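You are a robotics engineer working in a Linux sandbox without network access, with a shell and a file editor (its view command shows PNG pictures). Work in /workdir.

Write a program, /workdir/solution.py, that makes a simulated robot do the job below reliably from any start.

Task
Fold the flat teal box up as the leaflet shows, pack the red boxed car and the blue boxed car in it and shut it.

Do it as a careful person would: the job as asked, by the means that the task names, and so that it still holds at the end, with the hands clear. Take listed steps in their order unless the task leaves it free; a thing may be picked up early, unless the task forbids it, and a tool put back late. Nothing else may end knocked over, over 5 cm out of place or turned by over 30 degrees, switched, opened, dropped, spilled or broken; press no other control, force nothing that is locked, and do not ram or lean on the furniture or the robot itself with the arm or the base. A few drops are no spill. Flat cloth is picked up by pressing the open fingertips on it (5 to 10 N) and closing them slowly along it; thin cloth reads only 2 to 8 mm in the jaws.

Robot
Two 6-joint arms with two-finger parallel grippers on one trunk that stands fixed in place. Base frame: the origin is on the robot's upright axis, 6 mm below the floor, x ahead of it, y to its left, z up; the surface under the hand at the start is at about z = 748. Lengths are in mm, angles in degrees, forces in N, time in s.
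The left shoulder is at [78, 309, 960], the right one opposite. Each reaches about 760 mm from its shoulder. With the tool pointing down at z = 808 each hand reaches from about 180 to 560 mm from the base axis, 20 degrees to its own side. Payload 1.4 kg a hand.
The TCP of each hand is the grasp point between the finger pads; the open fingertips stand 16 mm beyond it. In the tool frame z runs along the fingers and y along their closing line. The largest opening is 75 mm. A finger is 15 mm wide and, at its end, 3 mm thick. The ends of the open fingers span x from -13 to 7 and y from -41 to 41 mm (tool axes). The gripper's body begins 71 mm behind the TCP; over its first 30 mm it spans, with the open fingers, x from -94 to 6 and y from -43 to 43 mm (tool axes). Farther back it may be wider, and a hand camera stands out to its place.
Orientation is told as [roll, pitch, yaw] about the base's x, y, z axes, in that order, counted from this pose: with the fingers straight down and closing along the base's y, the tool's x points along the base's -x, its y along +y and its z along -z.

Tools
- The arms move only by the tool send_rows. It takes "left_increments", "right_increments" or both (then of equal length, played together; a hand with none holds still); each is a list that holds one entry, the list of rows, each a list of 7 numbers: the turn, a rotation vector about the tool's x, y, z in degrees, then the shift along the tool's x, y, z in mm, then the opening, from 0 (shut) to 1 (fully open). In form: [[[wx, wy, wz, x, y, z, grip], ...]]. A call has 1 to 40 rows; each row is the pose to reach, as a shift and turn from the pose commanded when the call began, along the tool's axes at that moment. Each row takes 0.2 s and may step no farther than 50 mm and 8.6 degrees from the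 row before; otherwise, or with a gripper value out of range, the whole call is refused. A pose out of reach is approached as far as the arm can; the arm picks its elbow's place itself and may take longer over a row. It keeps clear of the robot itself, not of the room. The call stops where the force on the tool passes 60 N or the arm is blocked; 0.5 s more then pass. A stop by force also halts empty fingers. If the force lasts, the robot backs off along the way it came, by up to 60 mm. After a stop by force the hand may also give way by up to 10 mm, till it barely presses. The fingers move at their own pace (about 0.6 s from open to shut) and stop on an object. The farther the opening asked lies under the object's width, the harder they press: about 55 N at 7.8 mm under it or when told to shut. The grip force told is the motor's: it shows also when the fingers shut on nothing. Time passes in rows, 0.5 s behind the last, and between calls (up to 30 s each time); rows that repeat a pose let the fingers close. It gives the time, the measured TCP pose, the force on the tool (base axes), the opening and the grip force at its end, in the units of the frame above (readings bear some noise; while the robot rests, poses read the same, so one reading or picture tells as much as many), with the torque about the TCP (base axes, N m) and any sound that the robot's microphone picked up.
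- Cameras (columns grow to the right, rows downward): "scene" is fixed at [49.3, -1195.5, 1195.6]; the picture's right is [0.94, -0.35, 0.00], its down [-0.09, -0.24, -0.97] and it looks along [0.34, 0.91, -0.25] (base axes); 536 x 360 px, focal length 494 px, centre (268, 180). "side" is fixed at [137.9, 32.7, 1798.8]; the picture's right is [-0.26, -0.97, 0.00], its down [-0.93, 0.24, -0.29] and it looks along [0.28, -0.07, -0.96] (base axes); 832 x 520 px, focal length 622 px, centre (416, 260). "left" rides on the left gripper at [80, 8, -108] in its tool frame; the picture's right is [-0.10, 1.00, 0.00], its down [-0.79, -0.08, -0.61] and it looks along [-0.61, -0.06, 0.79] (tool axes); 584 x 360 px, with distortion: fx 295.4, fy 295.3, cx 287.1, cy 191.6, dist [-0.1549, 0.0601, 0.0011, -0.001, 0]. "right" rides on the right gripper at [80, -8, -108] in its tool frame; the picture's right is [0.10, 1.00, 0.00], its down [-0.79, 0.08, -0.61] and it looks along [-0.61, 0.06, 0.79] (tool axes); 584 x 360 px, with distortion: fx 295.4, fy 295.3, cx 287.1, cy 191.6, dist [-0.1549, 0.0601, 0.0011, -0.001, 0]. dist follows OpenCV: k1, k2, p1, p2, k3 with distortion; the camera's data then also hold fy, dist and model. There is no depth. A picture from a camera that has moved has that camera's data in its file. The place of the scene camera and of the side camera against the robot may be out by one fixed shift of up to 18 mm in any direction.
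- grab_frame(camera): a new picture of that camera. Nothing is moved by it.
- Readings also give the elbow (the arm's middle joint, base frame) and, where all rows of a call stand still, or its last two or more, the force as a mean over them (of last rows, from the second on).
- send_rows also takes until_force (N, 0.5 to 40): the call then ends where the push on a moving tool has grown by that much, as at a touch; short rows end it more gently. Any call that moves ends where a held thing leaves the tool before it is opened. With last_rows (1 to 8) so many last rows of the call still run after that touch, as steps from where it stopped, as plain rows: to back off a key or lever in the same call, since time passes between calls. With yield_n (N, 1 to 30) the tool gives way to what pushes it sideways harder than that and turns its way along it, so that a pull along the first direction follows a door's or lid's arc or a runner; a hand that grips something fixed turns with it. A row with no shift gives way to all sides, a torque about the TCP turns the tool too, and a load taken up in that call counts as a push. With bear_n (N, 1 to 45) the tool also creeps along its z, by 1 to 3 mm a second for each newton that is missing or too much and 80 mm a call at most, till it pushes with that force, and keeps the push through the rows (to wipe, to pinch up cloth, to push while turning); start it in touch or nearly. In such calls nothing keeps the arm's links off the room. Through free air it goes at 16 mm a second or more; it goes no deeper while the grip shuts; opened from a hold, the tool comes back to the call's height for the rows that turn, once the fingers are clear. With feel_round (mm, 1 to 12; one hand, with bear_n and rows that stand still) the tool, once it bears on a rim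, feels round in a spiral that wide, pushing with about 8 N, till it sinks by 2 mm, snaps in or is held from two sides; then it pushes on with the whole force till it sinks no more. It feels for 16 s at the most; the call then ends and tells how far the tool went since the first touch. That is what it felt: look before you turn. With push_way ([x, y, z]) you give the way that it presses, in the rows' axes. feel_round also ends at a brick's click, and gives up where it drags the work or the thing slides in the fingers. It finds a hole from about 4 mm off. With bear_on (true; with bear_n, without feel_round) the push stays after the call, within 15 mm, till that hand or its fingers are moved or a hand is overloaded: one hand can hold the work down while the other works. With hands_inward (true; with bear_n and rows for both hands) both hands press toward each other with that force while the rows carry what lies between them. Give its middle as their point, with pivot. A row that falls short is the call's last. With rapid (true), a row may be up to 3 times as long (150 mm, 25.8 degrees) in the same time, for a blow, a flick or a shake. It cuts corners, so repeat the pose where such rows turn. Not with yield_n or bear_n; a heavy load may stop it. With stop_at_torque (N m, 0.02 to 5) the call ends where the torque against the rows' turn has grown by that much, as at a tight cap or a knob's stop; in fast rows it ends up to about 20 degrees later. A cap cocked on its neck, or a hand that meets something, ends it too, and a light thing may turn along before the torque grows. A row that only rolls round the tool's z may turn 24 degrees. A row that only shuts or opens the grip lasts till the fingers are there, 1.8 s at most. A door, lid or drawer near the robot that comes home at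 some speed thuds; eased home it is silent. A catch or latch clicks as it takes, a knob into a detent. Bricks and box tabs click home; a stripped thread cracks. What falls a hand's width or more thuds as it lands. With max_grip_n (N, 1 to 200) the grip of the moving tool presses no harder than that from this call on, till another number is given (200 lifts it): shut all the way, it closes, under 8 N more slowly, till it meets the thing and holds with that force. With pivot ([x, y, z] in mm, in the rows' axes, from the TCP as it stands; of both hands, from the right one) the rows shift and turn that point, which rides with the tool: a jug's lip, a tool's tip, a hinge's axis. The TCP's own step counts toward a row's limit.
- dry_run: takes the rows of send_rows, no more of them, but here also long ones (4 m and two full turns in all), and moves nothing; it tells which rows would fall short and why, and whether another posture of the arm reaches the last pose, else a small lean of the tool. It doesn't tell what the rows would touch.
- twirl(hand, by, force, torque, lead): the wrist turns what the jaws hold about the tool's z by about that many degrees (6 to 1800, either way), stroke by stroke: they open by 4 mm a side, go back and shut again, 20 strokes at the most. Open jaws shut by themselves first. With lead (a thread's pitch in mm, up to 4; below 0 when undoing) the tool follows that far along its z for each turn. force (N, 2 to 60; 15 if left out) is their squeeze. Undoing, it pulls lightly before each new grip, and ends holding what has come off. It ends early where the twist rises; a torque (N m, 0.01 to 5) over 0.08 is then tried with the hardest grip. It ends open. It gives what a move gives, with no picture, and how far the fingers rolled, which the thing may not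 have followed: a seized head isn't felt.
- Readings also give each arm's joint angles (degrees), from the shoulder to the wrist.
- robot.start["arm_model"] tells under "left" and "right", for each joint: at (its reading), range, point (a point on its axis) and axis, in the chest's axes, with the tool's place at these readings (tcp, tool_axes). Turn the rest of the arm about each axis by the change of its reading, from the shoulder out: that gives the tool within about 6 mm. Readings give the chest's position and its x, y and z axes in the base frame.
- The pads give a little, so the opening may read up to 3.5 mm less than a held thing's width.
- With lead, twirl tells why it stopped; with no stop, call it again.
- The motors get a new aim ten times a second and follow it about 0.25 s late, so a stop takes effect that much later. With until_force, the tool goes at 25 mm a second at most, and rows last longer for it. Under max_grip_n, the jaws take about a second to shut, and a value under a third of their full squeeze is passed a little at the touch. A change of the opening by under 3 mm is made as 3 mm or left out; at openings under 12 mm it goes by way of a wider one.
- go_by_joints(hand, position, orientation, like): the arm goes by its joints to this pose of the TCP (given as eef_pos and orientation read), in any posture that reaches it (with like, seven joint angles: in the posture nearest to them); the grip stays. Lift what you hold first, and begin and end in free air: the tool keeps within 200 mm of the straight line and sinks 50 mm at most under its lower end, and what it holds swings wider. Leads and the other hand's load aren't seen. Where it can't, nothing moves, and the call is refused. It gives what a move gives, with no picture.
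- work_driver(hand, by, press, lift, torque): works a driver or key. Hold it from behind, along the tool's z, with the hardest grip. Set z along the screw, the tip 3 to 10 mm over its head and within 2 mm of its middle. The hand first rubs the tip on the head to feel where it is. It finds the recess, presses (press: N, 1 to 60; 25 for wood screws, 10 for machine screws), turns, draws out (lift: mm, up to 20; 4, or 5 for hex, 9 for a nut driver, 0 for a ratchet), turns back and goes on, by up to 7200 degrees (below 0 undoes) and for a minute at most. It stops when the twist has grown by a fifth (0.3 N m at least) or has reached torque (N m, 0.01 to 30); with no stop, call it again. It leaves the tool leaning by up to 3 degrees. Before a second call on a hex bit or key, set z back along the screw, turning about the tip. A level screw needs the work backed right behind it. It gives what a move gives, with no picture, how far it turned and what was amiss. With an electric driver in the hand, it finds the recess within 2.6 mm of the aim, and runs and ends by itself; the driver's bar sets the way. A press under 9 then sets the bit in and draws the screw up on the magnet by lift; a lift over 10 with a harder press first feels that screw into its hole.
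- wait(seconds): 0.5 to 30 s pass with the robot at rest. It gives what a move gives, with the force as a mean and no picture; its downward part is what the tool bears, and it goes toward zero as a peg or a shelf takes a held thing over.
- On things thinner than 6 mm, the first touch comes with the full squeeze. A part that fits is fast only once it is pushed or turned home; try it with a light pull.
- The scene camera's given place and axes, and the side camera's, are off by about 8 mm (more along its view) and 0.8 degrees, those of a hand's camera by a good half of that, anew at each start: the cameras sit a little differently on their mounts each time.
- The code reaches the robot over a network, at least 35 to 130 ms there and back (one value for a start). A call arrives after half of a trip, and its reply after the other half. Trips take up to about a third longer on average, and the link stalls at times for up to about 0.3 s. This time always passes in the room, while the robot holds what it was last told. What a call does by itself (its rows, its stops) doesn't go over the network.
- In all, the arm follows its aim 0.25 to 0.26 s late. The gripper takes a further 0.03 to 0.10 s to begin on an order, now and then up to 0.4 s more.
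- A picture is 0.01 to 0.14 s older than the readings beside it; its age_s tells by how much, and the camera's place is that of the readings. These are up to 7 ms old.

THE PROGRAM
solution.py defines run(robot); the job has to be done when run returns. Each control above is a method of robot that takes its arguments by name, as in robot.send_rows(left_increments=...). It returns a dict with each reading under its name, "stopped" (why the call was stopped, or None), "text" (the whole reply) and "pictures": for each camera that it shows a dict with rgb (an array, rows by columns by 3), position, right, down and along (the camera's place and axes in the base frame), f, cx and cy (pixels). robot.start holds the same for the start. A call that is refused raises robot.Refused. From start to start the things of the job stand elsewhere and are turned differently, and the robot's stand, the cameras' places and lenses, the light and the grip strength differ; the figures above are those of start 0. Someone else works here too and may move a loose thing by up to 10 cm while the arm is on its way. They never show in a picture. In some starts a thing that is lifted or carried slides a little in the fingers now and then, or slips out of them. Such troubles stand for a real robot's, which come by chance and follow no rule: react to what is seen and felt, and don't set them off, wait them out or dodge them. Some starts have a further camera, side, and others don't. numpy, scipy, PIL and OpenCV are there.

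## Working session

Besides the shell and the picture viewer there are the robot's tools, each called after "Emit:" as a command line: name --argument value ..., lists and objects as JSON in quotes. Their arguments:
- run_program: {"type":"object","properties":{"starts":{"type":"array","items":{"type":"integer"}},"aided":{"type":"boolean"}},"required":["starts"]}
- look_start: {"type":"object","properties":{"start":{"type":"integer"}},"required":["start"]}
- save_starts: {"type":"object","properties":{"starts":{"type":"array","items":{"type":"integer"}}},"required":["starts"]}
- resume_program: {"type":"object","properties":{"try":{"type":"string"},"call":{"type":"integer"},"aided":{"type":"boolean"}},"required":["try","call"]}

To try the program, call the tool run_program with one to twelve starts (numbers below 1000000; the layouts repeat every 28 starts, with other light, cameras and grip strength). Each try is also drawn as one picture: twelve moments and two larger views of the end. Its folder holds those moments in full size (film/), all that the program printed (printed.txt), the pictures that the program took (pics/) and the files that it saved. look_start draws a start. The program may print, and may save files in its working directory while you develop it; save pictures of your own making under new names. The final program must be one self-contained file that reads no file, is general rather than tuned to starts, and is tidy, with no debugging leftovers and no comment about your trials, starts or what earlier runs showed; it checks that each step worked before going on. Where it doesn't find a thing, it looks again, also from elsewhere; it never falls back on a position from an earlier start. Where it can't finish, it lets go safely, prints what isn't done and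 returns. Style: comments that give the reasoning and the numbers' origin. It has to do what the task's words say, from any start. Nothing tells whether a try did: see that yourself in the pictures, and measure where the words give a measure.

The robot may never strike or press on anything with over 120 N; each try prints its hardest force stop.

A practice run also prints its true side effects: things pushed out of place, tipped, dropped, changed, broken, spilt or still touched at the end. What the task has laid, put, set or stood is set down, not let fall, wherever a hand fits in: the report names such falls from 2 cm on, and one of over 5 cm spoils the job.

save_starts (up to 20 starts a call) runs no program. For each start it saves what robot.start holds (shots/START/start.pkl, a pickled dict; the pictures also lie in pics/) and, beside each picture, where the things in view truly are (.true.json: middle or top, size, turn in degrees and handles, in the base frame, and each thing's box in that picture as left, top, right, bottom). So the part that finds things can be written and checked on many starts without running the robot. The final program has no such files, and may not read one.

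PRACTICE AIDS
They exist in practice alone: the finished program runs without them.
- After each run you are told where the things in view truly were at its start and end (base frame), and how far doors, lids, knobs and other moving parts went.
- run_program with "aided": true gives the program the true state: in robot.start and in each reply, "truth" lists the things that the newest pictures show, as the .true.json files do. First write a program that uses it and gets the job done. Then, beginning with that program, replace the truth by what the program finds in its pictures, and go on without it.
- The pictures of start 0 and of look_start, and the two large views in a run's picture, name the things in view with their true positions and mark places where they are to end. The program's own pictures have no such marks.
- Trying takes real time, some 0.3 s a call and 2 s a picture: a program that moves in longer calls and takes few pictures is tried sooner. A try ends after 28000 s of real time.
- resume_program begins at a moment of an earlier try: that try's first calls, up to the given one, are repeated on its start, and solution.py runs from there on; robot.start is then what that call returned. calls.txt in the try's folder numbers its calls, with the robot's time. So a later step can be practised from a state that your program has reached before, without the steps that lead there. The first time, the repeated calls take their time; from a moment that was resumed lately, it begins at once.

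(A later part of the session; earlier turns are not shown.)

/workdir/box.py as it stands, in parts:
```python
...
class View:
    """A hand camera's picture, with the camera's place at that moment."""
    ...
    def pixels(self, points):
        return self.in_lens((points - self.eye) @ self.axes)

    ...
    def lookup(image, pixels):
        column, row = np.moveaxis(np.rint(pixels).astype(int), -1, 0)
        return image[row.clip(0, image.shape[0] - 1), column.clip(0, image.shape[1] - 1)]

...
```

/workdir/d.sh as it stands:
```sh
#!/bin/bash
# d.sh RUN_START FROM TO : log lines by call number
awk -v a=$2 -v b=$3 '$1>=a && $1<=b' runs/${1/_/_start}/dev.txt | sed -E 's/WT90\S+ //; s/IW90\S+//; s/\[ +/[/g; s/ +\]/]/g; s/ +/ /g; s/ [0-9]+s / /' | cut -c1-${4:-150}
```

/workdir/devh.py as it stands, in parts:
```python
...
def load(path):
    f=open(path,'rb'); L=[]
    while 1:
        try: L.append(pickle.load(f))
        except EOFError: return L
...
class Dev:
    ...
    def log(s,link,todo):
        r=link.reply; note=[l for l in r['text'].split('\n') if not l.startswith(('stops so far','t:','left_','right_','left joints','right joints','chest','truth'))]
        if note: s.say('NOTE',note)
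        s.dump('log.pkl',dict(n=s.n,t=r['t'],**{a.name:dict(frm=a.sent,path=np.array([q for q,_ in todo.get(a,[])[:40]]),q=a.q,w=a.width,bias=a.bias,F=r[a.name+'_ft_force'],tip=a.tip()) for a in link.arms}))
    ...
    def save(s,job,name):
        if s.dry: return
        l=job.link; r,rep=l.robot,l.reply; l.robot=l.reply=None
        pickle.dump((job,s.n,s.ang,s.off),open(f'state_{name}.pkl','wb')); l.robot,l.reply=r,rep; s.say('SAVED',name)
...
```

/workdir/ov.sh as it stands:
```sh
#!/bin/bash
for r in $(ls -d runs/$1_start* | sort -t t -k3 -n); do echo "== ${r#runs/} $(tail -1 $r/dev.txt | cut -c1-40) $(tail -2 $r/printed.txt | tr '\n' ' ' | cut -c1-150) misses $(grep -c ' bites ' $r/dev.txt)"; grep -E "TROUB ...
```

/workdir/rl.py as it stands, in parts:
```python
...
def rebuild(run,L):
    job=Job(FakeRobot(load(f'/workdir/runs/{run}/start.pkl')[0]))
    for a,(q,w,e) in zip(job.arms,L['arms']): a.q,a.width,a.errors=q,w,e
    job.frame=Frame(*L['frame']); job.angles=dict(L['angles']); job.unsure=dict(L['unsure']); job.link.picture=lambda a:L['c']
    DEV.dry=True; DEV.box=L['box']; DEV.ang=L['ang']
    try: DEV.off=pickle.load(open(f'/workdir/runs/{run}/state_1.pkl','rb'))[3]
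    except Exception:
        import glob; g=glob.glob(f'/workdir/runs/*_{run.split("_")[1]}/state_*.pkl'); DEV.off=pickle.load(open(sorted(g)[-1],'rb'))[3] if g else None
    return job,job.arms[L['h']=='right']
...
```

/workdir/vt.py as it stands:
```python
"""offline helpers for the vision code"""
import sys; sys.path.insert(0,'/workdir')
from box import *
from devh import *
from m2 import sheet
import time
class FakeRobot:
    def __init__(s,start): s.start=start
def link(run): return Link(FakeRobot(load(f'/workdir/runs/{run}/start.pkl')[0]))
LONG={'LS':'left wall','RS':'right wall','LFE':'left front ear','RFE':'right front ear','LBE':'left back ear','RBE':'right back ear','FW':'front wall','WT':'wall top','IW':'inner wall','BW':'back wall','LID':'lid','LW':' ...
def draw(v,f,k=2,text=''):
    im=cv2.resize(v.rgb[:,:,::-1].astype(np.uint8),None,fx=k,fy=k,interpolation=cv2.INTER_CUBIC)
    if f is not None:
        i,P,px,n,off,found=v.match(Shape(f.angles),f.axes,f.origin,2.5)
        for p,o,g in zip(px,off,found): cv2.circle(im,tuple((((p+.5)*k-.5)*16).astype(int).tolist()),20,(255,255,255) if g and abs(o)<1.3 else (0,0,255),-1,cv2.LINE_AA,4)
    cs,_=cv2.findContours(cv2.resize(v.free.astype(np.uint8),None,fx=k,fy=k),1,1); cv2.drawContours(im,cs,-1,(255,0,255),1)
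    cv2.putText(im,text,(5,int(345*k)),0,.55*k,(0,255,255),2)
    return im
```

```bash
cd /workdir && ./ov.sh 112 170 8; grep -n "nip\|gripped\|set \|over \|car " runs/112_start319/dev.txt | cut -d: -f2- | cut -c1-130 | grep -v " over [0-9]* \[.*\] [0-9.]* g[0-9]* .*[A-Z]"
```

```text
== 112_start314 535 922s DONE  misses 0
== 112_start319 503 906s DONE  misses 0
456 814s NOTE ['heard: crack']
== 112_start320 606 955s DONE  misses 0
115 nothing is between the fingers lay_out:1865 put_aside:1341 pick_car:1303 feel_shut:316  
353 520s NOTE ["left hand out of reach, approached as far as the arm can: row 1 (row 1: the arm can't take that pose from this posture; short by 0.0 mm and 3.0 degrees)"]
== 112_start321 557 915s DONE  misses 0
== 112_start324 443 818s DONE  misses 0
== 112_start325 493 841s DONE  misses 1
== 112_start326 587 1018s DONE  misses 0
295 the box has left its place fold_wings:1916 <genexpr>:1916 crease:1448 hover:1083 <379 72 738 -66 3> 
361 stopped in row 9 (right hand): the held thing left the tool fold_wings:1916 <genexpr>:1916 crease:1453 straddle:1511 <343 62 735 -65 1> BW-0 LID-0 LW65
388 697s NOTE ['stopped in row 8 (right hand): the force on the tool passed its limit at 60 N (the readings are from after the stop) one']
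388 stopped in row 8 (right hand): the force on the tool passed its limit at 60 N (the readings are from after the stop) fold_wings:1916 <genexpr>:1916 crease:1453 stradd
== 112_start328 512 886s DONE  misses 0
109 stopped in row 7 (left hand): the held thing left the tool lay_out:1872 raise_side_wall:1471 crease:1453 straddle:1511 <402 -9 742 -9 0> RS28
== 112_start329 527 900s DONE  misses 0
== 112_start330 493 886s DONE  misses 0
262 the box does not look as it should fold_back_ears:1907 fold_ear:1573 hover:1082 look:1044  
== 112_start331 474 848s DONE  misses 0
== 112_start332 503 874s DONE  misses 0
19 25s car red [525.  271.5 745.8] 50 score 0.71 err [ 1.8  2.2 -0.9]
19 25s car blue [ 565.  -210.   745.8] 80 score 0.67 err [ 5.6 -0.3  0.1]
21 60s car blue [ 560.  -213.5  745.8] 80 score 0.81 err [ 0.6 -3.8  0.1]
32 72s nip 40.77 40.2 0.0
34 73s nip 39.77 39.2 0.1
36 75s nip 38.77 38.5 0.6
46 84s nip 37.76 37.8 2.3
56 94s nip 37.18 37.5 4.0
56 94s gripped blue [80. -0.  0.] [ 561.3 -207.   756.4] 37.5 g4 <431 50 746 13 0> 
60 106s set blue [0.  0.6 3.7] [ 248.  -247.4  753.5] 37.5 g4  
108 206s car red [518.5 275.  745.8] 52 score 0.92 err [-4.7  5.7  1.6]
119 218s nip 40.38 40.0 0.0
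121 220s nip 39.38 39.0 0.0
123 222s nip 38.38 38.0 0.7
133 231s nip 37.51 37.5 2.7
143 241s nip 37.01 37.5 4.1
143 241s gripped red [232.   0.  -0.] [177.4 269.6   6.4] 37.5 g4  
146 247s set red [-0.9  1.2  2.5] [149.  216.4   6.5] 37.5 g4  
362 687s over 36 [199.3  -0.5  -1.1] 32.5 g0  
384 729s car red [490.5 218.  745.8] 0 score 0.85 err [-3.6  4.6  0.1]
395 741s nip 40.32 40.0 0.1
397 743s nip 39.32 39.0 0.0
399 745s nip 38.32 38.0 0.8
411 757s nip 37.45 37.5 3.1
421 767s nip 37.01 37.5 4.8
421 767s gripped red [180.   0.  -0.] [-111.   212.9    8. ] 37.5 g5  WT82
423 772s over 72 [ -8.2 124.3  63.9] 37.5 g4  
425 777s set red [ 0.2 -0.   5.2] [-3.9 30.2 11.7] 37.5 g4  
429 782s car red [362.6  38.8 748.8] 115 score 0.91 err [-1.2 -0.8  1.1]
433 789s car blue [ 248.  -240.   745.8] 90 score 0.89 err [-1.4  0.2  1.1]
444 802s nip 40.77 40.2 0.1
446 804s nip 39.77 39.8 1.8
456 814s nip 39.7 41.5 11.1
456 814s gripped blue [270.   0.  -0.] [ 243.  -198.8    9.1] 41.5 g11  
458 819s over 69 [ 129.3 -137.5   66.9] 41.5 g12  
460 825s set blue [-1.9  0.5 13.1] [ 31.1 -33.4  20.3] 41.5 g11  
461 826s set blue [-0.3  0.9 20.6] [ 31.4 -31.8  17.8] 41.5 g11  
465 830s car blue [313.7  17.9 748.8] 115 score 0.90 err [-0.   2.2  1.1]
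```

```bash
cd /workdir && python - <<'EOF'
from devh import *
L=load('runs/112_start319/log.pkl')
for r in L:
    if 432<=r['n']<=464: a=r['right']; print(r['n'],round(r['t'],1),a['w'],a['F'],a['tip'])
EOF
sed -n 434,458p runs/112_start319/calls.txt | cut -c1-220; ls runs/112_start319/film runs/112_start319/pics | tail -30 | tr '\n' ' '
```

```text
432 789.4 75.0 [1.7, 0.4, 0.8] [ 245.7 -196.2   71.5]
434 791.7 66.2 [0.1, 0.2, 1.5] [ 243.  -193.9    9.1]
435 792.8 50.2 [0.5, 0.5, 1.0] [ 243.3 -193.9    9.1]
436 793.8 43.2 [-1.9, -0.5, 3.0] [ 243.6 -194.6    9. ]
437 795.0 50.2 [0.2, 0.7, -1.0] [ 243.6 -194.7    9.1]
438 795.8 43.2 [0.3, 0.2, 0.2] [ 243.5 -194.7    9.1]
439 796.8 51.2 [0.1, 0.7, 0.3] [ 243.5 -194.7    9.1]
440 797.6 43.2 [0.3, 0.1, -0.2] [ 243.5 -194.7    9.1]
441 798.4 51.2 [-0.6, 0.9, -0.1] [ 243.5 -194.7    9.1]
442 799.4 44.2 [-0.3, -0.1, 0.4] [ 243.5 -194.7    9.1]
443 800.7 47.2 [0.1, -0.4, 0.1] [ 243.5 -194.7    9.1]
444 801.7 40.2 [0.2, 0.5, -0.2] [ 243.5 -194.7    9.1]
445 802.7 46.2 [0.5, 0.3, 0.3] [ 243.5 -194.7    9.1]
446 803.8 39.8 [-0.9, -0.3, -0.3] [ 243.5 -194.7    9.1]
447 804.8 48.8 [-0.7, -0.7, 0.4] [ 243.5 -194.7    9.1]
448 805.8 42.5 [0.2, -0.2, 1.4] [ 243.6 -195.2    9.2]
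449 806.8 49.5 [-1.4, 0.0, 0.8] [ 243.9 -195.3    9.3]
450 807.6 44.0 [-1.5, -0.8, -0.1] [ 243.5 -196.     9.2]
451 808.6 50.0 [-0.4, -0.1, -0.2] [ 243.4 -195.6    9.2]
452 809.4 44.5 [-4.3, -1.9, 2.1] [ 243.2 -196.9    9. ]
453 810.8 49.5 [0.4, 0.0, -0.1] [ 243.4 -197.4    9.1]
454 811.8 44.2 [-0.3, 0.4, -0.1] [ 243.2 -198.6    9.2]
455 813.2 47.5 [0.2, -0.2, 0.2] [ 242.8 -198.7    9.1]
456 814.2 41.5 [0.4, -0.6, -0.6] [ 243.  -198.8    9.1]
457 815.2 41.5 [3.1, 0.1, -7.3] [ 242.9 -197.4   16.9]
458 818.8 41.5 [0.6, 0.0, -4.8] [ 129.3 -137.5   66.9]
459 823.0 41.5 [0.7, 0.4, -0.3] [ 31.7 -33.7  26.2]
460 824.6 41.5 [-2.2, -3.2, 6.3] [ 31.1 -33.4  20.3]
461 826.1 41.5 [-0.8, -2.7, 9.5] [ 31.4 -31.8  17.8]
462 827.3 53.5 [-2.2, -3.1, 0.6] [ 33.5 -35.6  10.4]
463 828.9 53.5 [3.7, 5.6, -2.1] [ 33.3 -34.   71.4]
464 830.3 75.0 [0.2, 0.9, -1.5] [ 32.8 -33.7  71.7]
434 791.7 s send_rows
435 792.8 s send_rows
436 793.8 s send_rows
437 795.0 s send_rows
438 795.8 s send_rows
439 796.8 s send_rows
440 797.6 s send_rows
441 798.4 s send_rows
442 799.4 s send_rows
443 800.7 s send_rows
444 801.7 s send_rows
445 802.7 s send_rows
446 803.8 s send_rows
447 804.8 s send_rows
448 805.8 s send_rows
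449 806.8 s send_rows
450 807.6 s send_rows
451 808.6 s send_rows
452 809.4 s send_rows
453 810.8 s send_rows
454 811.8 s send_rows
455 813.2 s send_rows
456 814.2 s send_rows
457 815.2 s send_rows
458 818.8 s send_rows
391_right.json 391_right.png 400_right.json 400_right.png 409_right.json 409_right.png 413_right.json 413_right.png 426_left.json 426_left.png 429_left.json 429_left.png 476_left.json 476_left.png 480_right.json 480_right.png 513_right.json 513_right.png 516_left.json 516_left.png 519_right.json 519_right.png 529_left.json 529_left.png 546_left.json 546_left.png 547_left.json 547_left.png 550_right.json 550_right.png 
```

```bash
cd /workdir && ls runs/112_start319/film; cat rc.py | head -30; python - <<'EOF'
from PIL import Image
a=Image.open('runs/112_start319/pics/480_right.png'); b=Image.open('runs/112_start319/pics/513_right.png')
c=Image.new('RGB',(1168,360)); c.paste(a,(0,0)); c.paste(b,(584,0)); c.save('v/t.png')
EOF
```

```text
00_0s.png
01_23s.png
02_86s.png
03_119s.png
04_155s.png
05_220s.png
06_275s.png
07_387s.png
08_478s.png
09_599s.png
10_823s.png
11_906s.png
"""replay car looks: rc.py run:n ... -> v/rc.png"""
from rl import *
def carview(run,n):
    L=[l for l in load(f'/workdir/runs/{run}/looks.pkl') if l['n']==int(n)][-1]; job,arm=rebuild(run,L); return L,job,View(arm,L['c'])
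def drawcar(v,c,k,text):
    im=draw(v,None,k,text)
    for z in (0,CAR_HEIGHT):
        P=c.place+Z*z+np.array([(a*.5,b*.21,0) for a,b in((1,1),(1,-1),(-1,-1),(-1,1))])*c.length@turn(Z*c.yaw).T
        cv2.polylines(im,[((v.pixels(P)+.5)*k).astype(np.int32)],True,(0,255,0) if z else (0,0,0),1)
    return im
if __name__=='__main__':
    ims=[]
    for a in sys.argv[1:]:
        run,n=a.split(':'); L,job,v=carview(run.replace('_','_start'),n); c=Car(*L['car']) if 'car' in L else Car(NOTHING,0,0,0); ims.append(drawcar(v,c,1.1,f'{a} {c.score:.2f}'))
    ims+=[ims[0]*0]*(len(ims)%2)
    cv2.imwrite('/workdir/v/rc.png',np.vstack([np.hstack(ims[i:i+2]) for i in range(0,len(ims),2)]))
```

View /workdir/v/t.png

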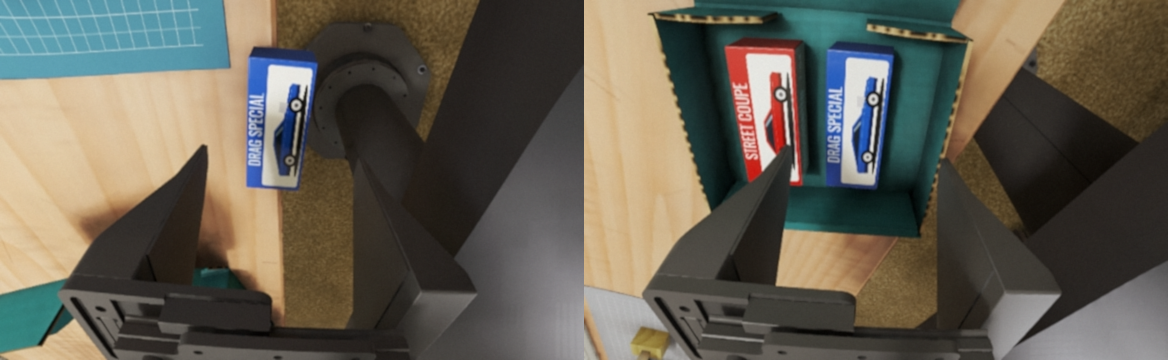

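```bash
cd /workdir && cat rl.py | head -30; cat > te.py <<'EOF'
from rl import *
import glob
runs={}
for d in sorted(glob.glob('runs/11[0-2]_*')): runs[int(d.split('start')[1])%28]=d[5:]
X,Y=np.meshgrid(np.arange(680,100,-2.5),np.arange(420,-420,-2.5),indexing='ij'); ims=[]
for lay in sorted(runs):
    run=runs[lay]; Ls=[l for l in load(f'runs/{run}/looks.pkl') if l['tag']=='survey'][:8]
    j=pickle.load(open(f'runs/{run}/state_1.pkl','rb'))[0]; off=j.frame.origin-Ls[0]['box'][:3]
    acc=np.zeros(X.shape+(3,)); w=np.zeros(X.shape)
    for L in Ls:
        a=j.left if L['h']=='left' else j.right
        for b,(q,wd,e) in zip(j.arms,L['arms']): b.width=75
        a.q=L['q']; v=View(a,L['c']); px=v.pixels(np.stack([X+off[0],Y+off[1],0*X+j.frame.origin[2]],-1)); f=v.lookup(v.free,px)
        acc+=v.lookup(v.rgb,px)*f[...,None]; w+=f
    im=(acc/np.maximum(w,1)[...,None]).astype(np.uint8)[...,::-1].copy()
    def P(x,y): return int((420-y)/2.5),int((680-x)/2.5)
    cv2.rectangle(im,P(267,-198),P(229,-286),(255,0,255),1); cv2.rectangle(im,P(536,234),P(448,196),(255,0,255),1)
    cv2.line(im,P(200,420),P(200,-420),(0,255,0),1); cv2.putText(im,str(lay),(3,14),0,.5,(255,255,255),1); ims.append(im)
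ims+=[ims[0]*0]*(-len(ims)%5)
cv2.imwrite('v/te.png',np.vstack([np.hstack(ims[i:i+5]) for i in range(0,len(ims),5)]))
EOF
python te.py
```

```text
"""replay looks: rl.py run:n run:n ... -> v/rl.png"""
from vt import *
import box
def rebuild(run,L):
    job=Job(FakeRobot(load(f'/workdir/runs/{run}/start.pkl')[0]))
    for a,(q,w,e) in zip(job.arms,L['arms']): a.q,a.width,a.errors=q,w,e
    job.frame=Frame(*L['frame']); job.angles=dict(L['angles']); job.unsure=dict(L['unsure']); job.link.picture=lambda a:L['c']
    DEV.dry=True; DEV.box=L['box']; DEV.ang=L['ang']
    try: DEV.off=pickle.load(open(f'/workdir/runs/{run}/state_1.pkl','rb'))[3]
    except Exception:
        import glob; g=glob.glob(f'/workdir/runs/*_{run.split("_")[1]}/state_*.pkl'); DEV.off=pickle.load(open(sorted(g)[-1],'rb'))[3] if g else None
    return job,job.arms[L['h']=='right']
def replay(run,L):
    job,arm=rebuild(run,L); got=[]
    DEV.look=lambda j,v,f,t:got.append((v,f))
    try: job.look(arm)
    except Trouble as e: pass
    return job,*got[-1]
if __name__=='__main__':
    ims=[]
    for a in sys.argv[1:]:
        run,n=a.split(':'); run=run if 'start' in run else run.replace('_','_start'); L=[l for l in load(f'/workdir/runs/{run}/looks.pkl') if l['n']==int(n)][-1]
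        job,v,f=replay(run,L); ims.append(draw(v,f,1.3,f'{a} {f.share:.2f}/{f.found} {DEV.rel(f.frame)}'))
    ims+=[ims[0]*0]*(len(ims)%2 if len(ims)>1 else 0)
    cv2.imwrite('/workdir/v/rl.png',np.vstack([np.hstack(ims[i:i+2]) for i in range(0,len(ims),2)]))
```

View /workdir/v/te.png

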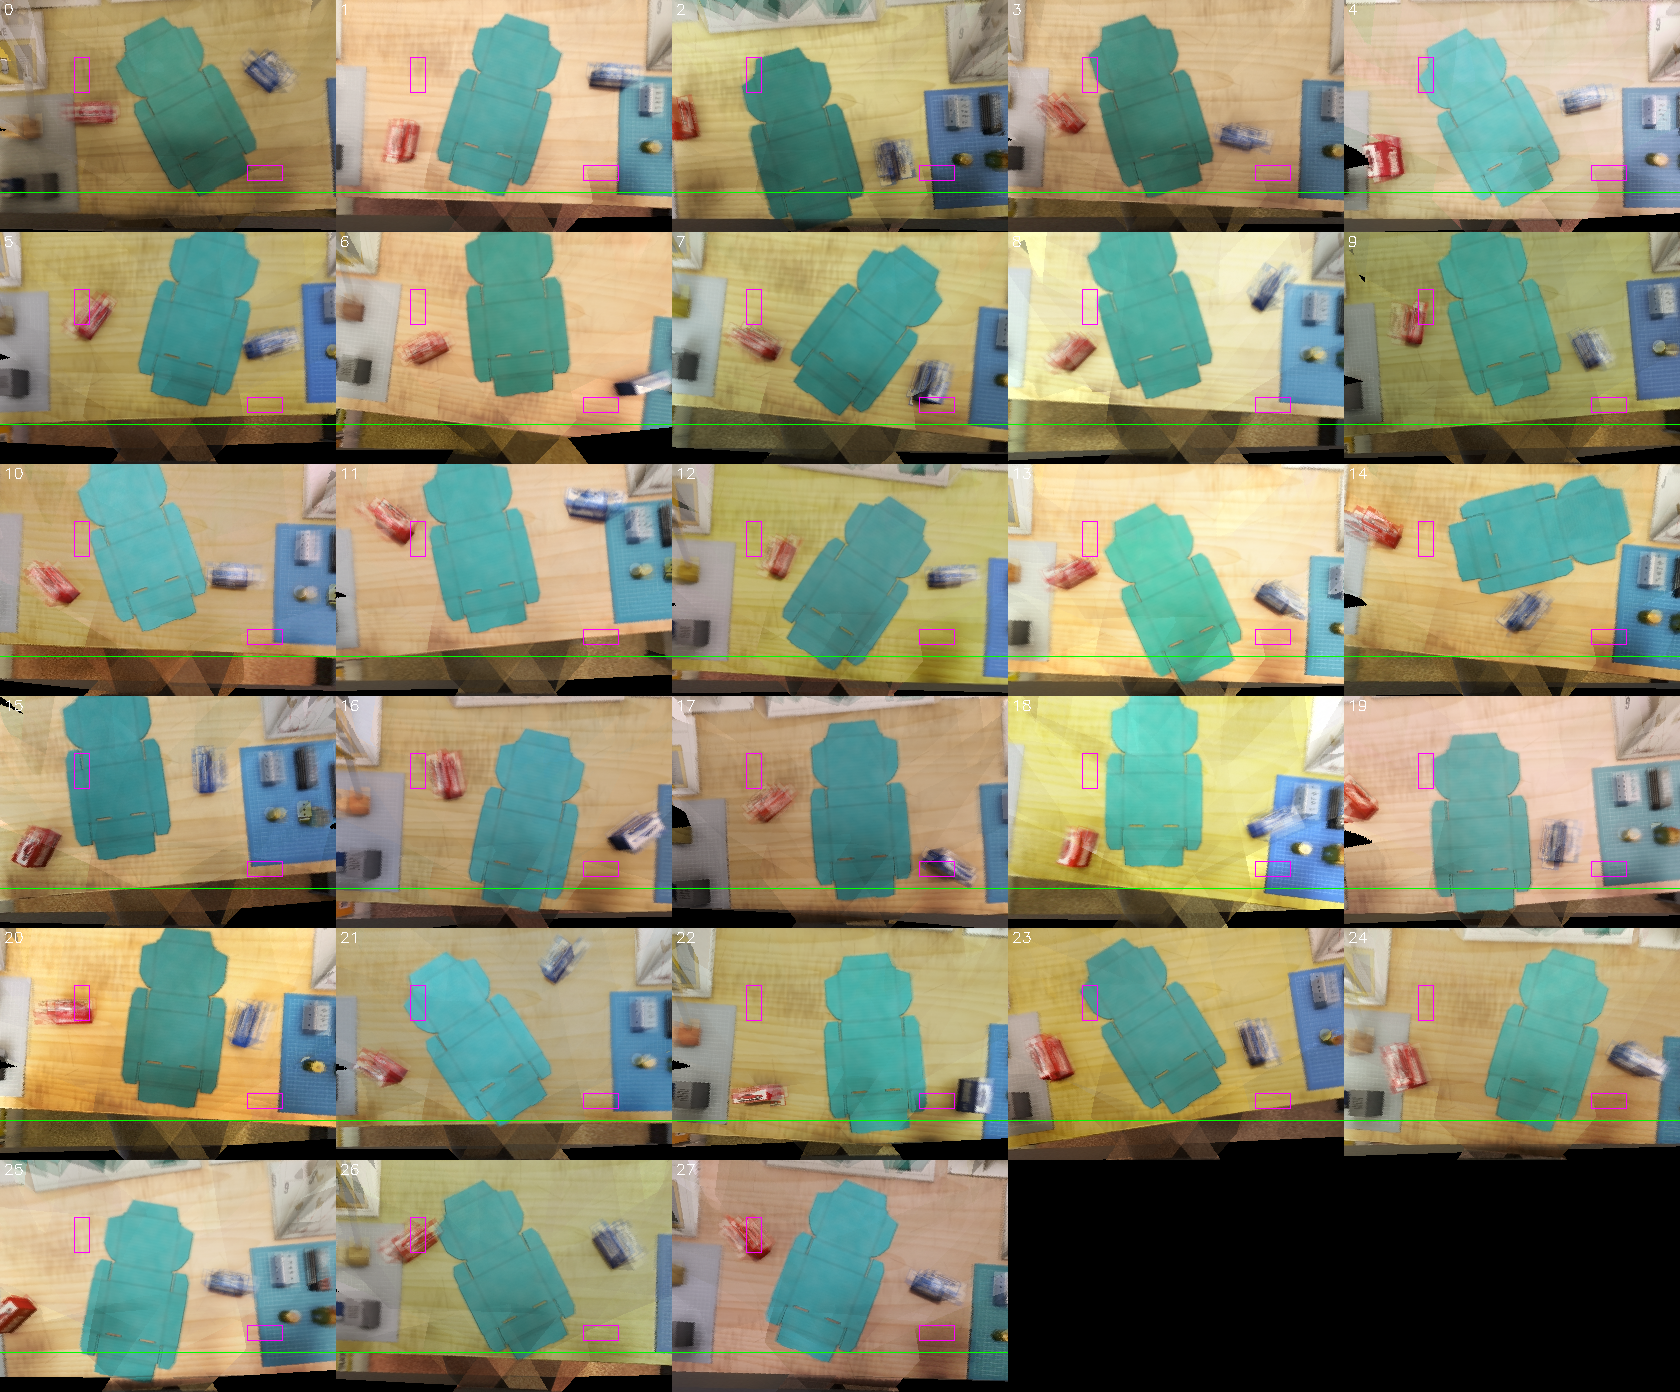

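```bash
cd /workdir && ./d.sh 112_320 19 175 120; ./d.sh 112_326 255 312 150;  ./d.sh 112_330 250 285 150
```

```text
19 misfits [1.5 0.9 1.5 0.6 1. 0.6 0.8 0.5 0.3 0.2 0.6 0.6 3.5]
19 anchor [-0.7 3.2 -0.2] -0.7
19 car red [438.5 143.5 734.8] 158 score 0.82 err [2.2 0.5 0.2]
19 car blue [391.5 -256.5 734.8] 95 score 0.72 err [-1.7 -1. -0.3]
19 SAVED 1
21 car red [435. 143.5 734.8] 158 score 0.84 err [-1.3 0.5 0.2]
32 nip 40.56 40.2 0.1
34 nip 39.56 39.0 0.1
36 nip 38.56 38.2 0.1
38 nip 37.56 37.1 0.0
40 nip 36.56 36.3 0.7
50 nip 35.52 35.1 0.3
52 nip 34.52 34.7 2.3
62 nip 34.02 34.3 5.1
62 gripped red [158. 0. 0.] [430.1 144.7 744.] 34.3 g5 <339 -14 735 -33 0> 
65 set red [0.4 -0.9 4.1] [486.4 214.1 743.] 34.3 g4 
70 car blue [391.5 -255. 734.8] 95 score 0.89 err [-1.7 0.5 -0.3]
81 nip 40.62 40.2 0.1
83 nip 39.62 39.0 0.1
85 nip 38.62 39.0 0.1
87 nip 37.62 38.2 0.0
89 nip 36.62 37.1 0.1
91 nip 35.62 36.3 0.0
93 nip 34.62 35.1 0.0
95 nip 33.62 33.9 0.0
97 nip 32.62 33.1 0.2
99 nip 31.62 32.0 0.0
101 nip 30.62 30.8 0.1
103 nip 29.62 30.0 0.1
105 nip 28.62 28.9 0.1
107 nip 27.62 28.1 0.2
109 nip 26.62 26.9 0.1
111 nip 25.62 26.1 0.1
113 nip 24.62 25.0 0.0
115 nip 23.62 24.2 0.1
115 TROUBLE nothing is between the fingers lay_out:1865 put_aside:1341 pick_car:1303 feel_shut:316 
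125 let go 
127 look l 1.00/264 [0. 0.2 0.1 -0.1]
130 car blue [442. -407. 734.8] 102 score 0.27 err [90.4 -183. 18.2]
132 car blue [353.5 -220.5 734.8] 90 score 0.58 err [1.9 3.5 5.7]
135 car blue [347.5 -216. 734.8] 82 score 0.55 err [-4.1 8. -1.8]
146 nip 40.47 40.2 0.1
148 nip 39.47 39.0 0.0
150 nip 38.47 37.8 0.1
152 nip 37.47 37.1 0.0
154 nip 36.47 36.3 0.1
156 nip 35.47 35.1 0.0
158 nip 34.47 33.9 0.2
160 nip 33.47 33.1 0.1
162 nip 32.47 32.0 0.2
164 nip 31.47 31.2 0.0
166 nip 30.47 30.0 0.7
256 ear [29.7 -62.6 21.5] [30.1 -67.7 21.3] 0.0 g45 <333 50 735 -65 1> RBE172
257 free RBE91
259 look r 0.94/118 [1.2 -2.3 -0.8 0.6] RBE?90/91~0.7
262 look r 0.76/68 [0.3 -2.2 -1.9 0.8] 
265 ear [29.3 64.6 21.5] [30.7 69.6 26.] 0.0 g45 LBE172
266 free LBE91
268 look r 0.93/158 [1.6 -1.6 -1. 0.6] LBE?89/91~0.6
269 SAVED 6
270 carried [-64.9 20.9 22.3] 8.8 g42 <379 56 734 -77 0> 
273 look r 0.89/128 [-0.4 -1.5 -0.4 0.5] 
276 shut [190.2 -47.4 -7.4] 71.0 g17 <380 57 734 -77 0> 
277 broken [188. -37.5 -4.7] 62.6 g17 RW45
278 top 61 61 [187.5 -36.8 -2.8] 57.0 g9 RW63
279 open [190.5 -38.3 50.9] 73.5 g0 RW30
281 look r 0.94/135 [-0.9 -2.3 -0.7 0.5] RW?30/30~1.6
284 shut [188.8 -42. -3.7] 69.6 g11 
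285 broken [187.3 -35.6 -1.8] 49.0 g2 RW84
286 top 104 45 [187.4 -35.2 -2.8] 31.8 g0 RW117
287 over 10 [187.4 -34.8 -3.1] 6.3 g0 RW172
288 open [189.8 -32.7 51.1] 57.7 g0 RW91
290 look r 0.94/150 [-0.6 -2.1 -0.7 0.5] RW?91/91~0.8
292 carried [-56.5 71.5 35.8] 8.8 g42 <380 73 748 -66 9> 
295 look r 0.87/110 [1.2 -2.5 -2.1 0.7] 
295 TROUBLE the box has left its place fold_wings:1916 <genexpr>:1916 crease:1448 hover:1083 <379 72 738 -66 3> 
305 let go <374 69 734 -66 0> WT82
307 look l 0.96/316 [0.3 -1.2 -0.9 -0.2] LBE?91/91~1.1 RBE?89/90~1.5 RW?90/91~0.9
309 bring left [-65.5 25. 20.] [325. 60. -66.]
311 look l 0.98/152 [-1.8 -4.6 -1.5 -0.3] 
250 carried [-62.4 24.2 23.8] 8.8 g52 <329 59 753 -67 1> 
253 look r 0.99/203 [-1.8 3.9 -0.9 0.1] 
256 ear [29.7 -62.6 21.5] [30.3 -67. 22.5] 0.0 g40 <329 59 752 -66 1> RBE172
257 free RBE91
259 look r 0.96/133 [1.2 4. 0.4 -0.9] RBE?90/91~0.7
262 look r 0.51/36 [2.2 -2.2 -1. -1.4] 
262 TROUBLE the box does not look as it should fold_back_ears:1907 fold_ear:1573 hover:1082 look:1044 
272 let go <330 59 752 -66 0> WT83
274 look l 0.98/209 [-1.9 2.9 -0.3 -0.8] LBE?-35/-35~1.1 RBE?88/91~1.7
277 look l 0.85/111 [-0.7 -1.6 -1.8 -0.9] 
280 pinched [-65.6 25.6 22.7] 8.8 g52 <330 60 752 -66 0> IW97
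283 look r 0.96/131 [-0.3 2.5 -0.3 -0.2] 
```

```bash
cd /workdir && python - <<'EOF'
from devh import *
L=load('runs/112_start326/log.pkl')
for r in L:
    if 290<=r['n']<=298:
        a=r['left']; print(r['n'],round(r['t'],1),len(a['path']),'frm',a['frm'],'to',a['path'][-1] if len(a['path']) else '','q',a['q'],a['F'],a['tip'])
EOF
python rl.py 112_326:290 112_326:295
```

```text
291 533.9 0 frm [19.6 57.2 76.4 58.3 81.8 31.5] to  q [19.6 55.5 76.2 61.4 80.3 31.5] [0.8, -0.3, 6.6] [-64.6  23.1  20.7]
292 537.2 14 frm [19.6 57.2 76.4 58.3 81.8 31.5] to [ 21.   41.6 103.6  45.9  77.5  43.9] q [ 18.5  38.6 101.2  43.3  81.5  41.6] [8.9, 6.6, 10.3] [-56.5  71.5  35.8]
293 538.6 4 frm [ 21.   41.6 103.6  45.9  77.5  43.9] to [ 21.   42.8 104.1  43.2  79.8  43.8] q [ 18.7  39.8 102.1  40.   83.   42.2] [7.3, 5.7, 9.0] [-56.2  75.9  22.2]
294 540.6 0 frm [ 21.   42.8 104.1  43.2  79.8  43.8] to  q [ 18.8  39.8 102.2  40.   83.   42.3] [5.8, 4.7, 9.6] [-56.   74.8  22.1]
296 541.9 0 frm [ 21.   42.8 104.1  43.2  79.8  43.8] to  q [ 18.9  39.8 102.2  40.1  83.   42.3] [6.2, 5.8, 9.5] [-55.9  74.1  22. ]
297 542.7 0 frm [ 21.   42.8 104.1  43.2  79.8  43.8] to  q [ 18.9  39.8 102.2  40.   83.   42.3] [6.4, 6.0, 10.2] [-55.8  74.   21.9]
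298 544.5 0 frm [ 21.   42.8 104.1  43.2  79.8  43.8] to  q [ 18.9  39.8 102.3  40.1  82.9  42.3] [5.5, 5.2, 9.3] [-56.   73.5  21.8]
```

View /workdir/v/rl.png

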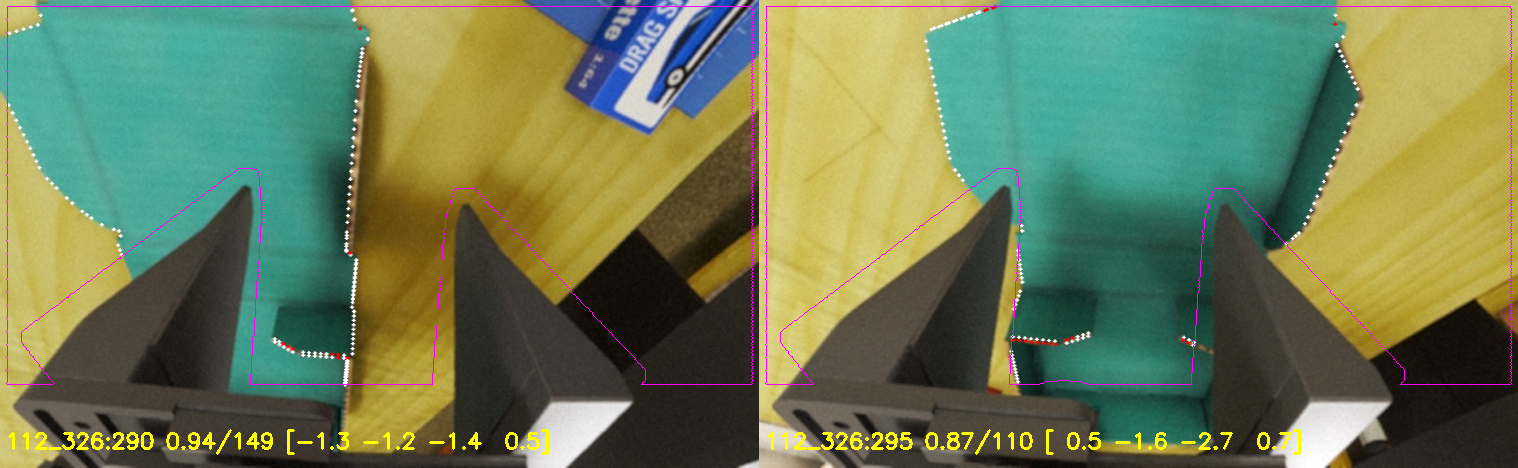

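```bash
cd /workdir && grep -E "IW[0-9]|WT[0-9]|TROUBLE|heard" runs/112_start326/dev.txt | tail -32 | cut -c1-170; for d in runs/11[012]_*; do echo -n "${d:5} "; grep -oE " IW[0-9]+ " $d/dev.txt | tail -1 | tr -d '\n';  grep -oE " WT[0-9]+( |$)" $d/dev.txt | tail -1 | tr '\n' ';'; done
```

```text
333 597s look l 0.94/170 [-0.8 -2.9 -1.1  1. ] WT90/79~3.0 IW90/100~3.0
337 603s look l 0.97/147 [-0.6 -4.2 -1.4  0.4] WT90/79~3.0 IW90/100~3.0
340 608s pinched [-65.4  24.6  20. ] 8.8 g45 <363 69 734 -66 0> IW101 WT79
346 616s look l 0.90/156 [-1.2 -3.9 -1.1  0.7] WT90/78~3.0 IW90/101~3.0
349 621s look l 0.96/122 [-0.8 -4.6 -1.4  0.3] WT90/78~3.0 IW90/101~3.0
353 629s carried [-60.1  41.1  24.3] 8.8 g43 <348 62 739 -65 3> WT78
356 634s look r 0.77/103 [-0.9 -4.  -2.2  1.2] WT90/78~3.0 IW90/103~3.0
359 642s shut [183.8  29.1 -13.9] 66.5 g17 <344 62 734 -64 1> BW-2 IW103 LID2
361 649s TROUBLE stopped in row 9 (right hand): the held thing left the tool; the commanded pose is now the measured fold_wings:1916 <genexpr>:1916 crease:1453 straddle:1
373 666s look l 0.86/236 [ 0.7 -1.3 -0.5  0.2] WT90/76~3.0 IW90/102~3.0 LBE?91/91~1.1 LW?33/32~2.7 RBE?89/90~1.4 RW?91/91~1.0
376 672s look l 0.97/127 [-1.7 -3.7 -0.9 -0.1] WT90/76~3.0 IW90/102~3.0 LW?28/32~2.5
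382 684s look r 0.88/143 [-0.9 -2.6 -1.   0.7] WT90/76~3.0 IW90/104~3.0
388 697s TROUBLE stopped in row 8 (right hand): the force on the tool passed its limit at 60 N (the readings are from after the stop); the commanded pose is now the measu
400 715s look l 0.82/217 [ 0.9 -1.5 -0.6 -0.2] WT90/75~3.0 IW90/104~3.0 LBE?91/91~1.1 LW?85/86~1.5 RBE?89/90~1.4 RW?91/91~1.0
404 722s look l 0.99/141 [-1.6 -3.  -1.3 -0. ] WT90/75~3.0 IW90/104~3.0
407 727s pinched [-66.1  25.3  20.6] 8.8 g44 <342 62 734 -65 0> IW105
413 734s look l 0.96/152 [-1.3 -3.4 -1.3  0.4] WT90/74~3.0 IW90/104~3.0
416 739s look l 0.97/136 [-1.4 -4.  -1.2 -0.2] WT90/74~3.0 IW90/104~3.0
422 750s look r 0.89/142 [-0.4 -2.2 -1.3  0.6] WT90/75~3.0 IW90/106~3.0
431 769s look r 0.85/180 [ 1.  -1.5 -1.3  0.3] WT90/75~3.0 IW90/106~3.0 LW?94/95~0.6
435 775s look r 0.93/172 [ 0.7 -1.2 -1.6  0.2] WT90/75~3.0 IW90/106~3.0
443 796s look r 0.94/169 [ 0.4 -1.7 -1.4  0.2] WT90/74~3.0 IW90/106~3.0 FL?38/39~1.5
452 815s look r 0.92/161 [ 0.2 -2.2 -1.4  0.3] WT90/74~3.0 IW90/106~3.0 FL?68/68~1.2
456 819s look r 0.96/136 [ 1.  -4.  -1.1  0.1] WT90/74~3.0 IW90/106~3.0
462 838s rest  BW38 LID1 WT74
468 847s look l 0.97/141 [ 1.3 -0.9  0.5  0.6] WT90/74~3.0 IW90/105~3.0 BW?36/37~2.5
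508 894s look l 1.00/118 [-0.3 -0.1  0.1  1. ] WT90/74~3.0 IW90/105~3.0
549 944s look r 0.97/151 [ 0.2 -0.3  1.   0.6] WT90/74~3.0 IW90/105~3.0
552 951s look l 0.98/176 [ 0.  -2.8  0.3  0.5] WT90/74~3.0 IW90/105~3.0
555 954s look r 0.80/313 [-0.4 -3.  -0.2  1. ] WT90/74~3.0 IW90/105~3.0
565 976s look l 0.97/138 [ 0.2 -3.  -0.6  0.3] WT90/74~3.0 IW90/105~3.0 LID?68/67~1.5
585 1014s look r 0.89/173 [0.5 0.7 0.9 0.5] WT90/74~2.8 IW90/105~2.8 RW94/90~2.9
110_start215  IW95  WT81;110_start301  IW95  WT82;110_start302  IW95  WT82;110_start303  IW96  WT81;110_start304  IW95  WT82;110_start305  IW95  WT84;110_start306  IW95  WT81;110_start307  IW95  WT83;110_start308  IW95  WT80;110_start309  IW97  WT81;110_start311  IW95  WT82;110_start312  IW95  WT80;111_start310  IW97  WT81;111_start313  IW95  WT84;111_start314 111_start315  IW95  WT82;111_start316  IW93  WT84;111_start317  IW95  WT80;111_start318  IW95  WT82;111_start319  IW95  WT83;111_start322  IW97  WT82;111_start323  IW95  WT83;111_start327  IW95  WT81;111_start333  IW95  WT81;112_start314  IW96  WT83;112_start319  IW95  WT82;112_start320  IW95  WT83;112_start321  IW95  WT81;112_start324  IW96  WT84;112_start325  IW96  WT80;112_start326  IW103  WT74;112_start328  IW95  WT83;112_start329  IW95  WT84;112_start330  IW96  WT82;112_start331  IW96  WT82;112_start332  IW95  WT83;
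```

```bash
cd /workdir && cat src/f_cars.py; cat > te2.py <<'EOF'
from rl import *
import glob,time
def table_edge(views, z, at):
    """x of the table's near edge at y = `at`: the line across which the colour changes all along."""
    x, slope, y = np.meshgrid(np.arange(150, 300, 2), np.linspace(-0.2, 0.2, 41), np.arange(-330, 240, 15))
    points, steps = np.stack([x + slope * (y - at), y, 0 * y + z], axis=-1), []
    for view in views:
        near, far = view.pixels(points - U * 4), view.pixels(points + U * 4)
        step = abs(np.log((view.lookup(view.rgb, near) + 15) / (view.lookup(view.rgb, far) + 15))).sum(-1)
        steps.append((np.minimum(step, 0.6) - 0.2) * view.lookup(view.free, near) * view.lookup(view.free, far))
    scores = np.mean(steps, axis=(0, 3))
    i=scores.argmax()
    return x[..., 0].flat[i], slope[...,0].flat[i], scores.max(), scores[abs(x[...,0]-x[..., 0].flat[i])>20].max()
res={}
for d in sorted(glob.glob('runs/11[0-2]_*')+glob.glob('runs/108_*')+glob.glob('runs/087_*')):
    run=d[5:]
    try:
        Ls=[l for l in load(f'runs/{run}/looks.pkl') if l['tag']=='survey'][-8:]
        j=pickle.load(open(f'runs/{run}/state_1.pkl','rb'))[0]; off=j.frame.origin-Ls[0]['box'][:3]
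    except Exception as e: continue
    V_=[]
    for L in Ls:
        a=j.left if L['h']=='left' else j.right
        for b,(q,wd,e) in zip(j.arms,L['arms']): b.width=75; b.q=q
        V_.append(View(a,L['c']))
    t=time.time(); x,s,sc,s2=table_edge(V_,j.frame.origin[2],-242+off[1]); t=time.time()-t
    res.setdefault(int(d.split('start')[1])%28,[]).append(f'{x-off[0]:.0f} {s:.2f} ({sc:.2f}/{s2:.2f})')
for k in sorted(res): print(k,' | '.join(res[k]))
print(t)
EOF
python te2.py
```

```text
# ---------------------------------------------------------- seeing the cars

Car = namedtuple('Car', 'place yaw length score')
CAR_LENGTH, CAR_HEIGHT = 86, 28             # middle of the sizes; the width is 0.42 of the length
CAR_SCORE = 0.45                            # a carton scores 0.5 to 1, other things of its colour less
# Points along the four sides of a carton, in lengths, with their outward normals.
CAR_RIM = np.array([(a, s * 0.21, 0, s) for s in (-1, 1) for a in np.linspace(-0.43, 0.43, 6)]
                   + [(s * 0.5, a, s, 0) for s in (-1, 1) for a in np.linspace(-0.16, 0.16, 6)])
# How white the print on a carton's top is: a car on a white panel, and a band with its name.
CAR_PRINT = vec(*map(int, '366533322223334553'
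                          '398544444444445883'
                          '398222000002333883'
                          '399986312478888983'
                          '388888888888888883'
                          '211244444444441112'
                          '222244444444441122'))
CAR_TOP = np.array([(x / 18, y * 0.06) for y in range(-3, 4) for x in np.arange(-8.5, 9)])


def car_images(view, colour):
    """A tint that is high on the carton, also under glare, and low on the wood
    and its shadows; and the whiteness."""
    r, g, b = rgb = np.moveaxis(cv2.GaussianBlur(view.rgb, (0, 0), 0.7), 2, 0)
    if colour == 'red':
        tint = (r - g - 1.2 * np.maximum(g - b, 0)) / (r + g + 150)
    else:
        tint = (b - np.maximum(g, r - 40)) / (b + g + 40)
    return tint, cv2.GaussianBlur(rgb.min(0), (0, 0), 1)


def outline_marks(view, tint, places, axes, length, margin):
    """How clearly the tint ends at each side of a carton, and how much of that side is in view."""
    rim, out = places[:, None] + length * CAR_RIM[:, :2] @ axes.T, CAR_RIM[:, 2:] @ axes.T
    # The outline runs along the foot of the sides in view and the top of the others.
    outline = rim + Z * CAR_HEIGHT * (np.sum((view.eye - rim) * out, axis=2, keepdims=True) < 0)
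    pixels = view.pixels(np.array([outline + k * margin * out for k in (-1.2, -0.7, -0.2, 1.3)]))
    *inside, outside = sample(tint, pixels)             # one of the inner probes meets the top's thin border
    free = view.lookup(view.free, pixels[0])
    return np.array([np.tanh((np.max(inside, axis=0) - outside) / 0.1) * free, free]).reshape(2, -1, 4, 6).mean(3)


def print_marks(view, tint, white, places, axes, length):
    """How like the print a carton's top is, either way round, and how much of it is in view."""
    pixels = view.pixels(places[:, None] + Z * CAR_HEIGHT + length * CAR_TOP @ axes.T)
    free = view.lookup(view.free, pixels)
    weights = free / (free.sum(1, keepdims=True) + 1e-6)

    def covariance(a, b):
        return np.sum(weights * a * b, -1) - np.sum(weights * a, -1) * np.sum(weights * b, -1)

    prints, white = np.array([[CAR_PRINT], [CAR_PRINT[::-1]]]), sample(white, pixels).astype(float)
    likeness = covariance(prints, white) / np.sqrt((covariance(prints, prints) + .1) * (covariance(white, white) + 20))
    coloured = np.clip(-covariance(prints, view.lookup(tint, pixels)) / 0.03, 0, 1)
    seen = np.tile(free.mean(1) ** 2, (2, 1))
    return np.array([(likeness * coloured * seen).T, seen.T])


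def car_scores(images, places, yaw, length, margin):
    """How well a carton shows at each of the places, from 0 to 1.  The print
    counts most, since the outline is lost against a mat of the same colour."""
    axes = turn(Z * yaw)[:, :2]
    total, seen = sum(np.dstack([outline_marks(view, tint, places, axes, length, margin),
                                 print_marks(view, tint, white, places, axes, length)])
                      for view, (tint, white) in images.items()
                      if view.lookup(view.free, view.pixels(places + Z * CAR_HEIGHT / 2)).any())
    marks = total / np.maximum(seen, 1)
    return np.sort(marks[:, :4], axis=1) @ vec(.12, .12, .08, .08) + 0.6 * marks[:, 4:].max(1)


def grid(centre, half, step):
    steps = np.arange(-half, half + 0.1, step)
    return centre + np.array([(x, y, 0) for x in steps for y in steps])


def find_car(views, colour, near, reach):
    """The likeliest carton of that colour within `reach` of `near`, at its height."""
    images, places = {view: car_images(view, colour) for view in views}, grid(near, reach, 5)
    places = places[np.any([view.lookup(cv2.dilate(tint, np.ones((35, 35))) * view.free > 0.07,
                                        view.pixels(places + Z * CAR_HEIGHT / 2))
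                            for view, (tint, _) in images.items()], axis=0)]
    best = Car(near, 0, CAR_LENGTH, 0)
    if len(places) == 0:
        return best
    yaws = np.arange(0, 180, 10)
    scores = np.array([car_scores(images, places, yaw, CAR_LENGTH, 3.5) for yaw in yaws])
    for _ in range(2):
        k, at = np.unravel_index(scores.argmax(), scores.shape)
        fine = grid(places[at], 6, 1.5)
        for yaw, length in product(yaws[k] + np.arange(-7.5, 8, 2.5), CAR_LENGTH + vec(-7, -3.5, 0, 3.5, 7)):
            found = car_scores(images, fine, yaw, length, 1.5)
            if found.max() > best.score:
                best = Car(fine[found.argmax()], yaw, length, found.max())
        scores[:, np.linalg.norm(places - places[at], axis=1) < 12] = -1
    return best

0 218 -0.01 (0.00/0.00) | 304 -0.05 (0.03/0.02)
1 273 -0.14 (0.02/0.01) | 231 -0.03 (0.01/0.01)
2 290 -0.15 (0.01/0.01) | 288 -0.20 (0.02/0.02)
3 248 -0.02 (0.03/0.02) | 286 -0.06 (0.04/0.03)
4 169 0.08 (0.00/0.00) | 198 -0.05 (0.00/0.00)
5 247 0.03 (0.03/0.03) | 277 -0.02 (0.04/0.03)
6 279 0.02 (0.03/0.02) | 251 0.19 (0.02/0.02) | 296 -0.08 (0.02/0.02)
7 227 0.08 (0.04/0.04) | 231 0.04 (0.04/0.03)
8 236 0.05 (0.06/0.04) | 225 0.08 (0.06/0.05)
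9 274 -0.07 (0.04/0.04) | 245 0.04 (0.03/0.03)
10 208 0.05 (0.04/0.04)
11 252 -0.09 (0.03/0.03) | 243 -0.05 (0.03/0.03)
12 287 0.11 (0.01/0.01)
13 295 -0.16 (0.01/0.00)
14 170 0.08 (0.01/0.00) | 271 0.20 (0.02/0.02)
15 232 -0.08 (0.02/0.02) | 239 -0.01 (0.04/0.03)
16 251 -0.04 (0.04/0.03) | 284 -0.19 (0.04/0.04) | 261 -0.07 (0.03/0.02)
17 294 -0.09 (0.03/0.02)
18 259 0.01 (0.05/0.04)
19 269 -0.08 (0.03/0.02) | 256 -0.02 (0.04/0.04) | 260 -0.04 (0.02/0.02)
20 236 0.05 (0.05/0.04) | 207 0.14 (0.05/0.05)
21 247 -0.12 (0.02/0.02) | 194 0.16 (0.02/0.02) | 264 -0.16 (0.02/0.02)
22 288 -0.05 (0.02/0.02) | 283 -0.06 (0.03/0.03) | 283 -0.07 (0.03/0.02)
23 291 -0.18 (0.03/0.02) | 293 -0.18 (0.05/0.04) | 295 -0.14 (0.04/0.03)
24 246 0.01 (0.03/0.02) | 218 0.15 (0.03/0.03) | 242 0.02 (0.04/0.03)
25 177 0.18 (0.01/0.01) | 182 0.17 (0.01/0.01) | 176 0.20 (0.02/0.02) | 216 0.04 (0.01/0.01)
26 250 0.02 (0.02/0.02) | 277 -0.07 (0.01/0.01)
27 234 0.11 (0.02/0.02) | 275 0.02 (0.01/0.01)
0.10756373405456543
```

```bash
cd /workdir && sed -i "s/        V_.append(View(a,L\['c'\]))/        a.q=L['q']; V_.append(View(a,L['c']))/" te2.py && python te2.py
```

```text
0 162 -0.12 (0.03/0.02) | 310 0.14 (0.05/0.04)
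1 167 0.03 (0.10/0.04) | 171 0.03 (0.11/0.04)
2 154 -0.15 (0.04/0.02) | 154 -0.15 (0.05/0.03)
3 164 0.04 (0.10/0.05) | 164 0.04 (0.11/0.05)
4 165 -0.11 (0.01/0.01) | 168 -0.20 (0.02/0.00)
5 225 -0.03 (0.11/0.05) | 221 -0.03 (0.11/0.04)
6 165 0.10 (0.08/0.07) | 161 0.13 (0.08/0.04) | 160 0.12 (0.08/0.05)
7 183 0.10 (0.09/0.05) | 181 0.11 (0.11/0.05)
8 230 0.05 (0.13/0.07) | 225 0.07 (0.13/0.06)
9 230 -0.09 (0.13/0.05) | 227 -0.08 (0.13/0.05)
10 210 0.03 (0.13/0.07)
11 252 -0.09 (0.14/0.07) | 251 -0.10 (0.14/0.05)
12 161 -0.05 (0.04/0.04)
13 153 -0.01 (0.04/0.04)
14 162 0.10 (0.12/0.04) | 161 0.10 (0.11/0.09)
15 232 -0.10 (0.11/0.05) | 229 -0.09 (0.12/0.07)
16 147 0.02 (0.07/0.06) | 148 0.03 (0.07/0.06) | 149 0.02 (0.06/0.04)
17 156 0.01 (0.06/0.05)
18 159 0.11 (0.10/0.06)
19 179 -0.10 (0.08/0.04) | 176 -0.09 (0.08/0.05) | 180 -0.11 (0.08/0.04)
20 194 0.07 (0.12/0.07) | 195 0.06 (0.11/0.07)
21 197 -0.02 (0.10/0.04) | 196 -0.02 (0.09/0.04) | 196 -0.01 (0.10/0.04)
22 146 0.01 (0.07/0.06) | 289 0.09 (0.11/0.06) | 283 -0.08 (0.05/0.04)
23 231 -0.14 (0.11/0.05) | 233 -0.15 (0.11/0.05) | 233 -0.15 (0.10/0.04)
24 146 -0.02 (0.08/0.03) | 146 -0.02 (0.06/0.04) | 150 -0.03 (0.06/0.03)
25 151 -0.06 (0.06/0.04) | 152 -0.07 (0.06/0.04) | 162 -0.11 (0.05/0.03) | 160 -0.11 (0.05/0.02)
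26 180 0.03 (0.10/0.04) | 179 0.03 (0.09/0.03)
27 144 0.00 (0.06/0.03) | 143 0.00 (0.05/0.03)
0.10848665237426758
```

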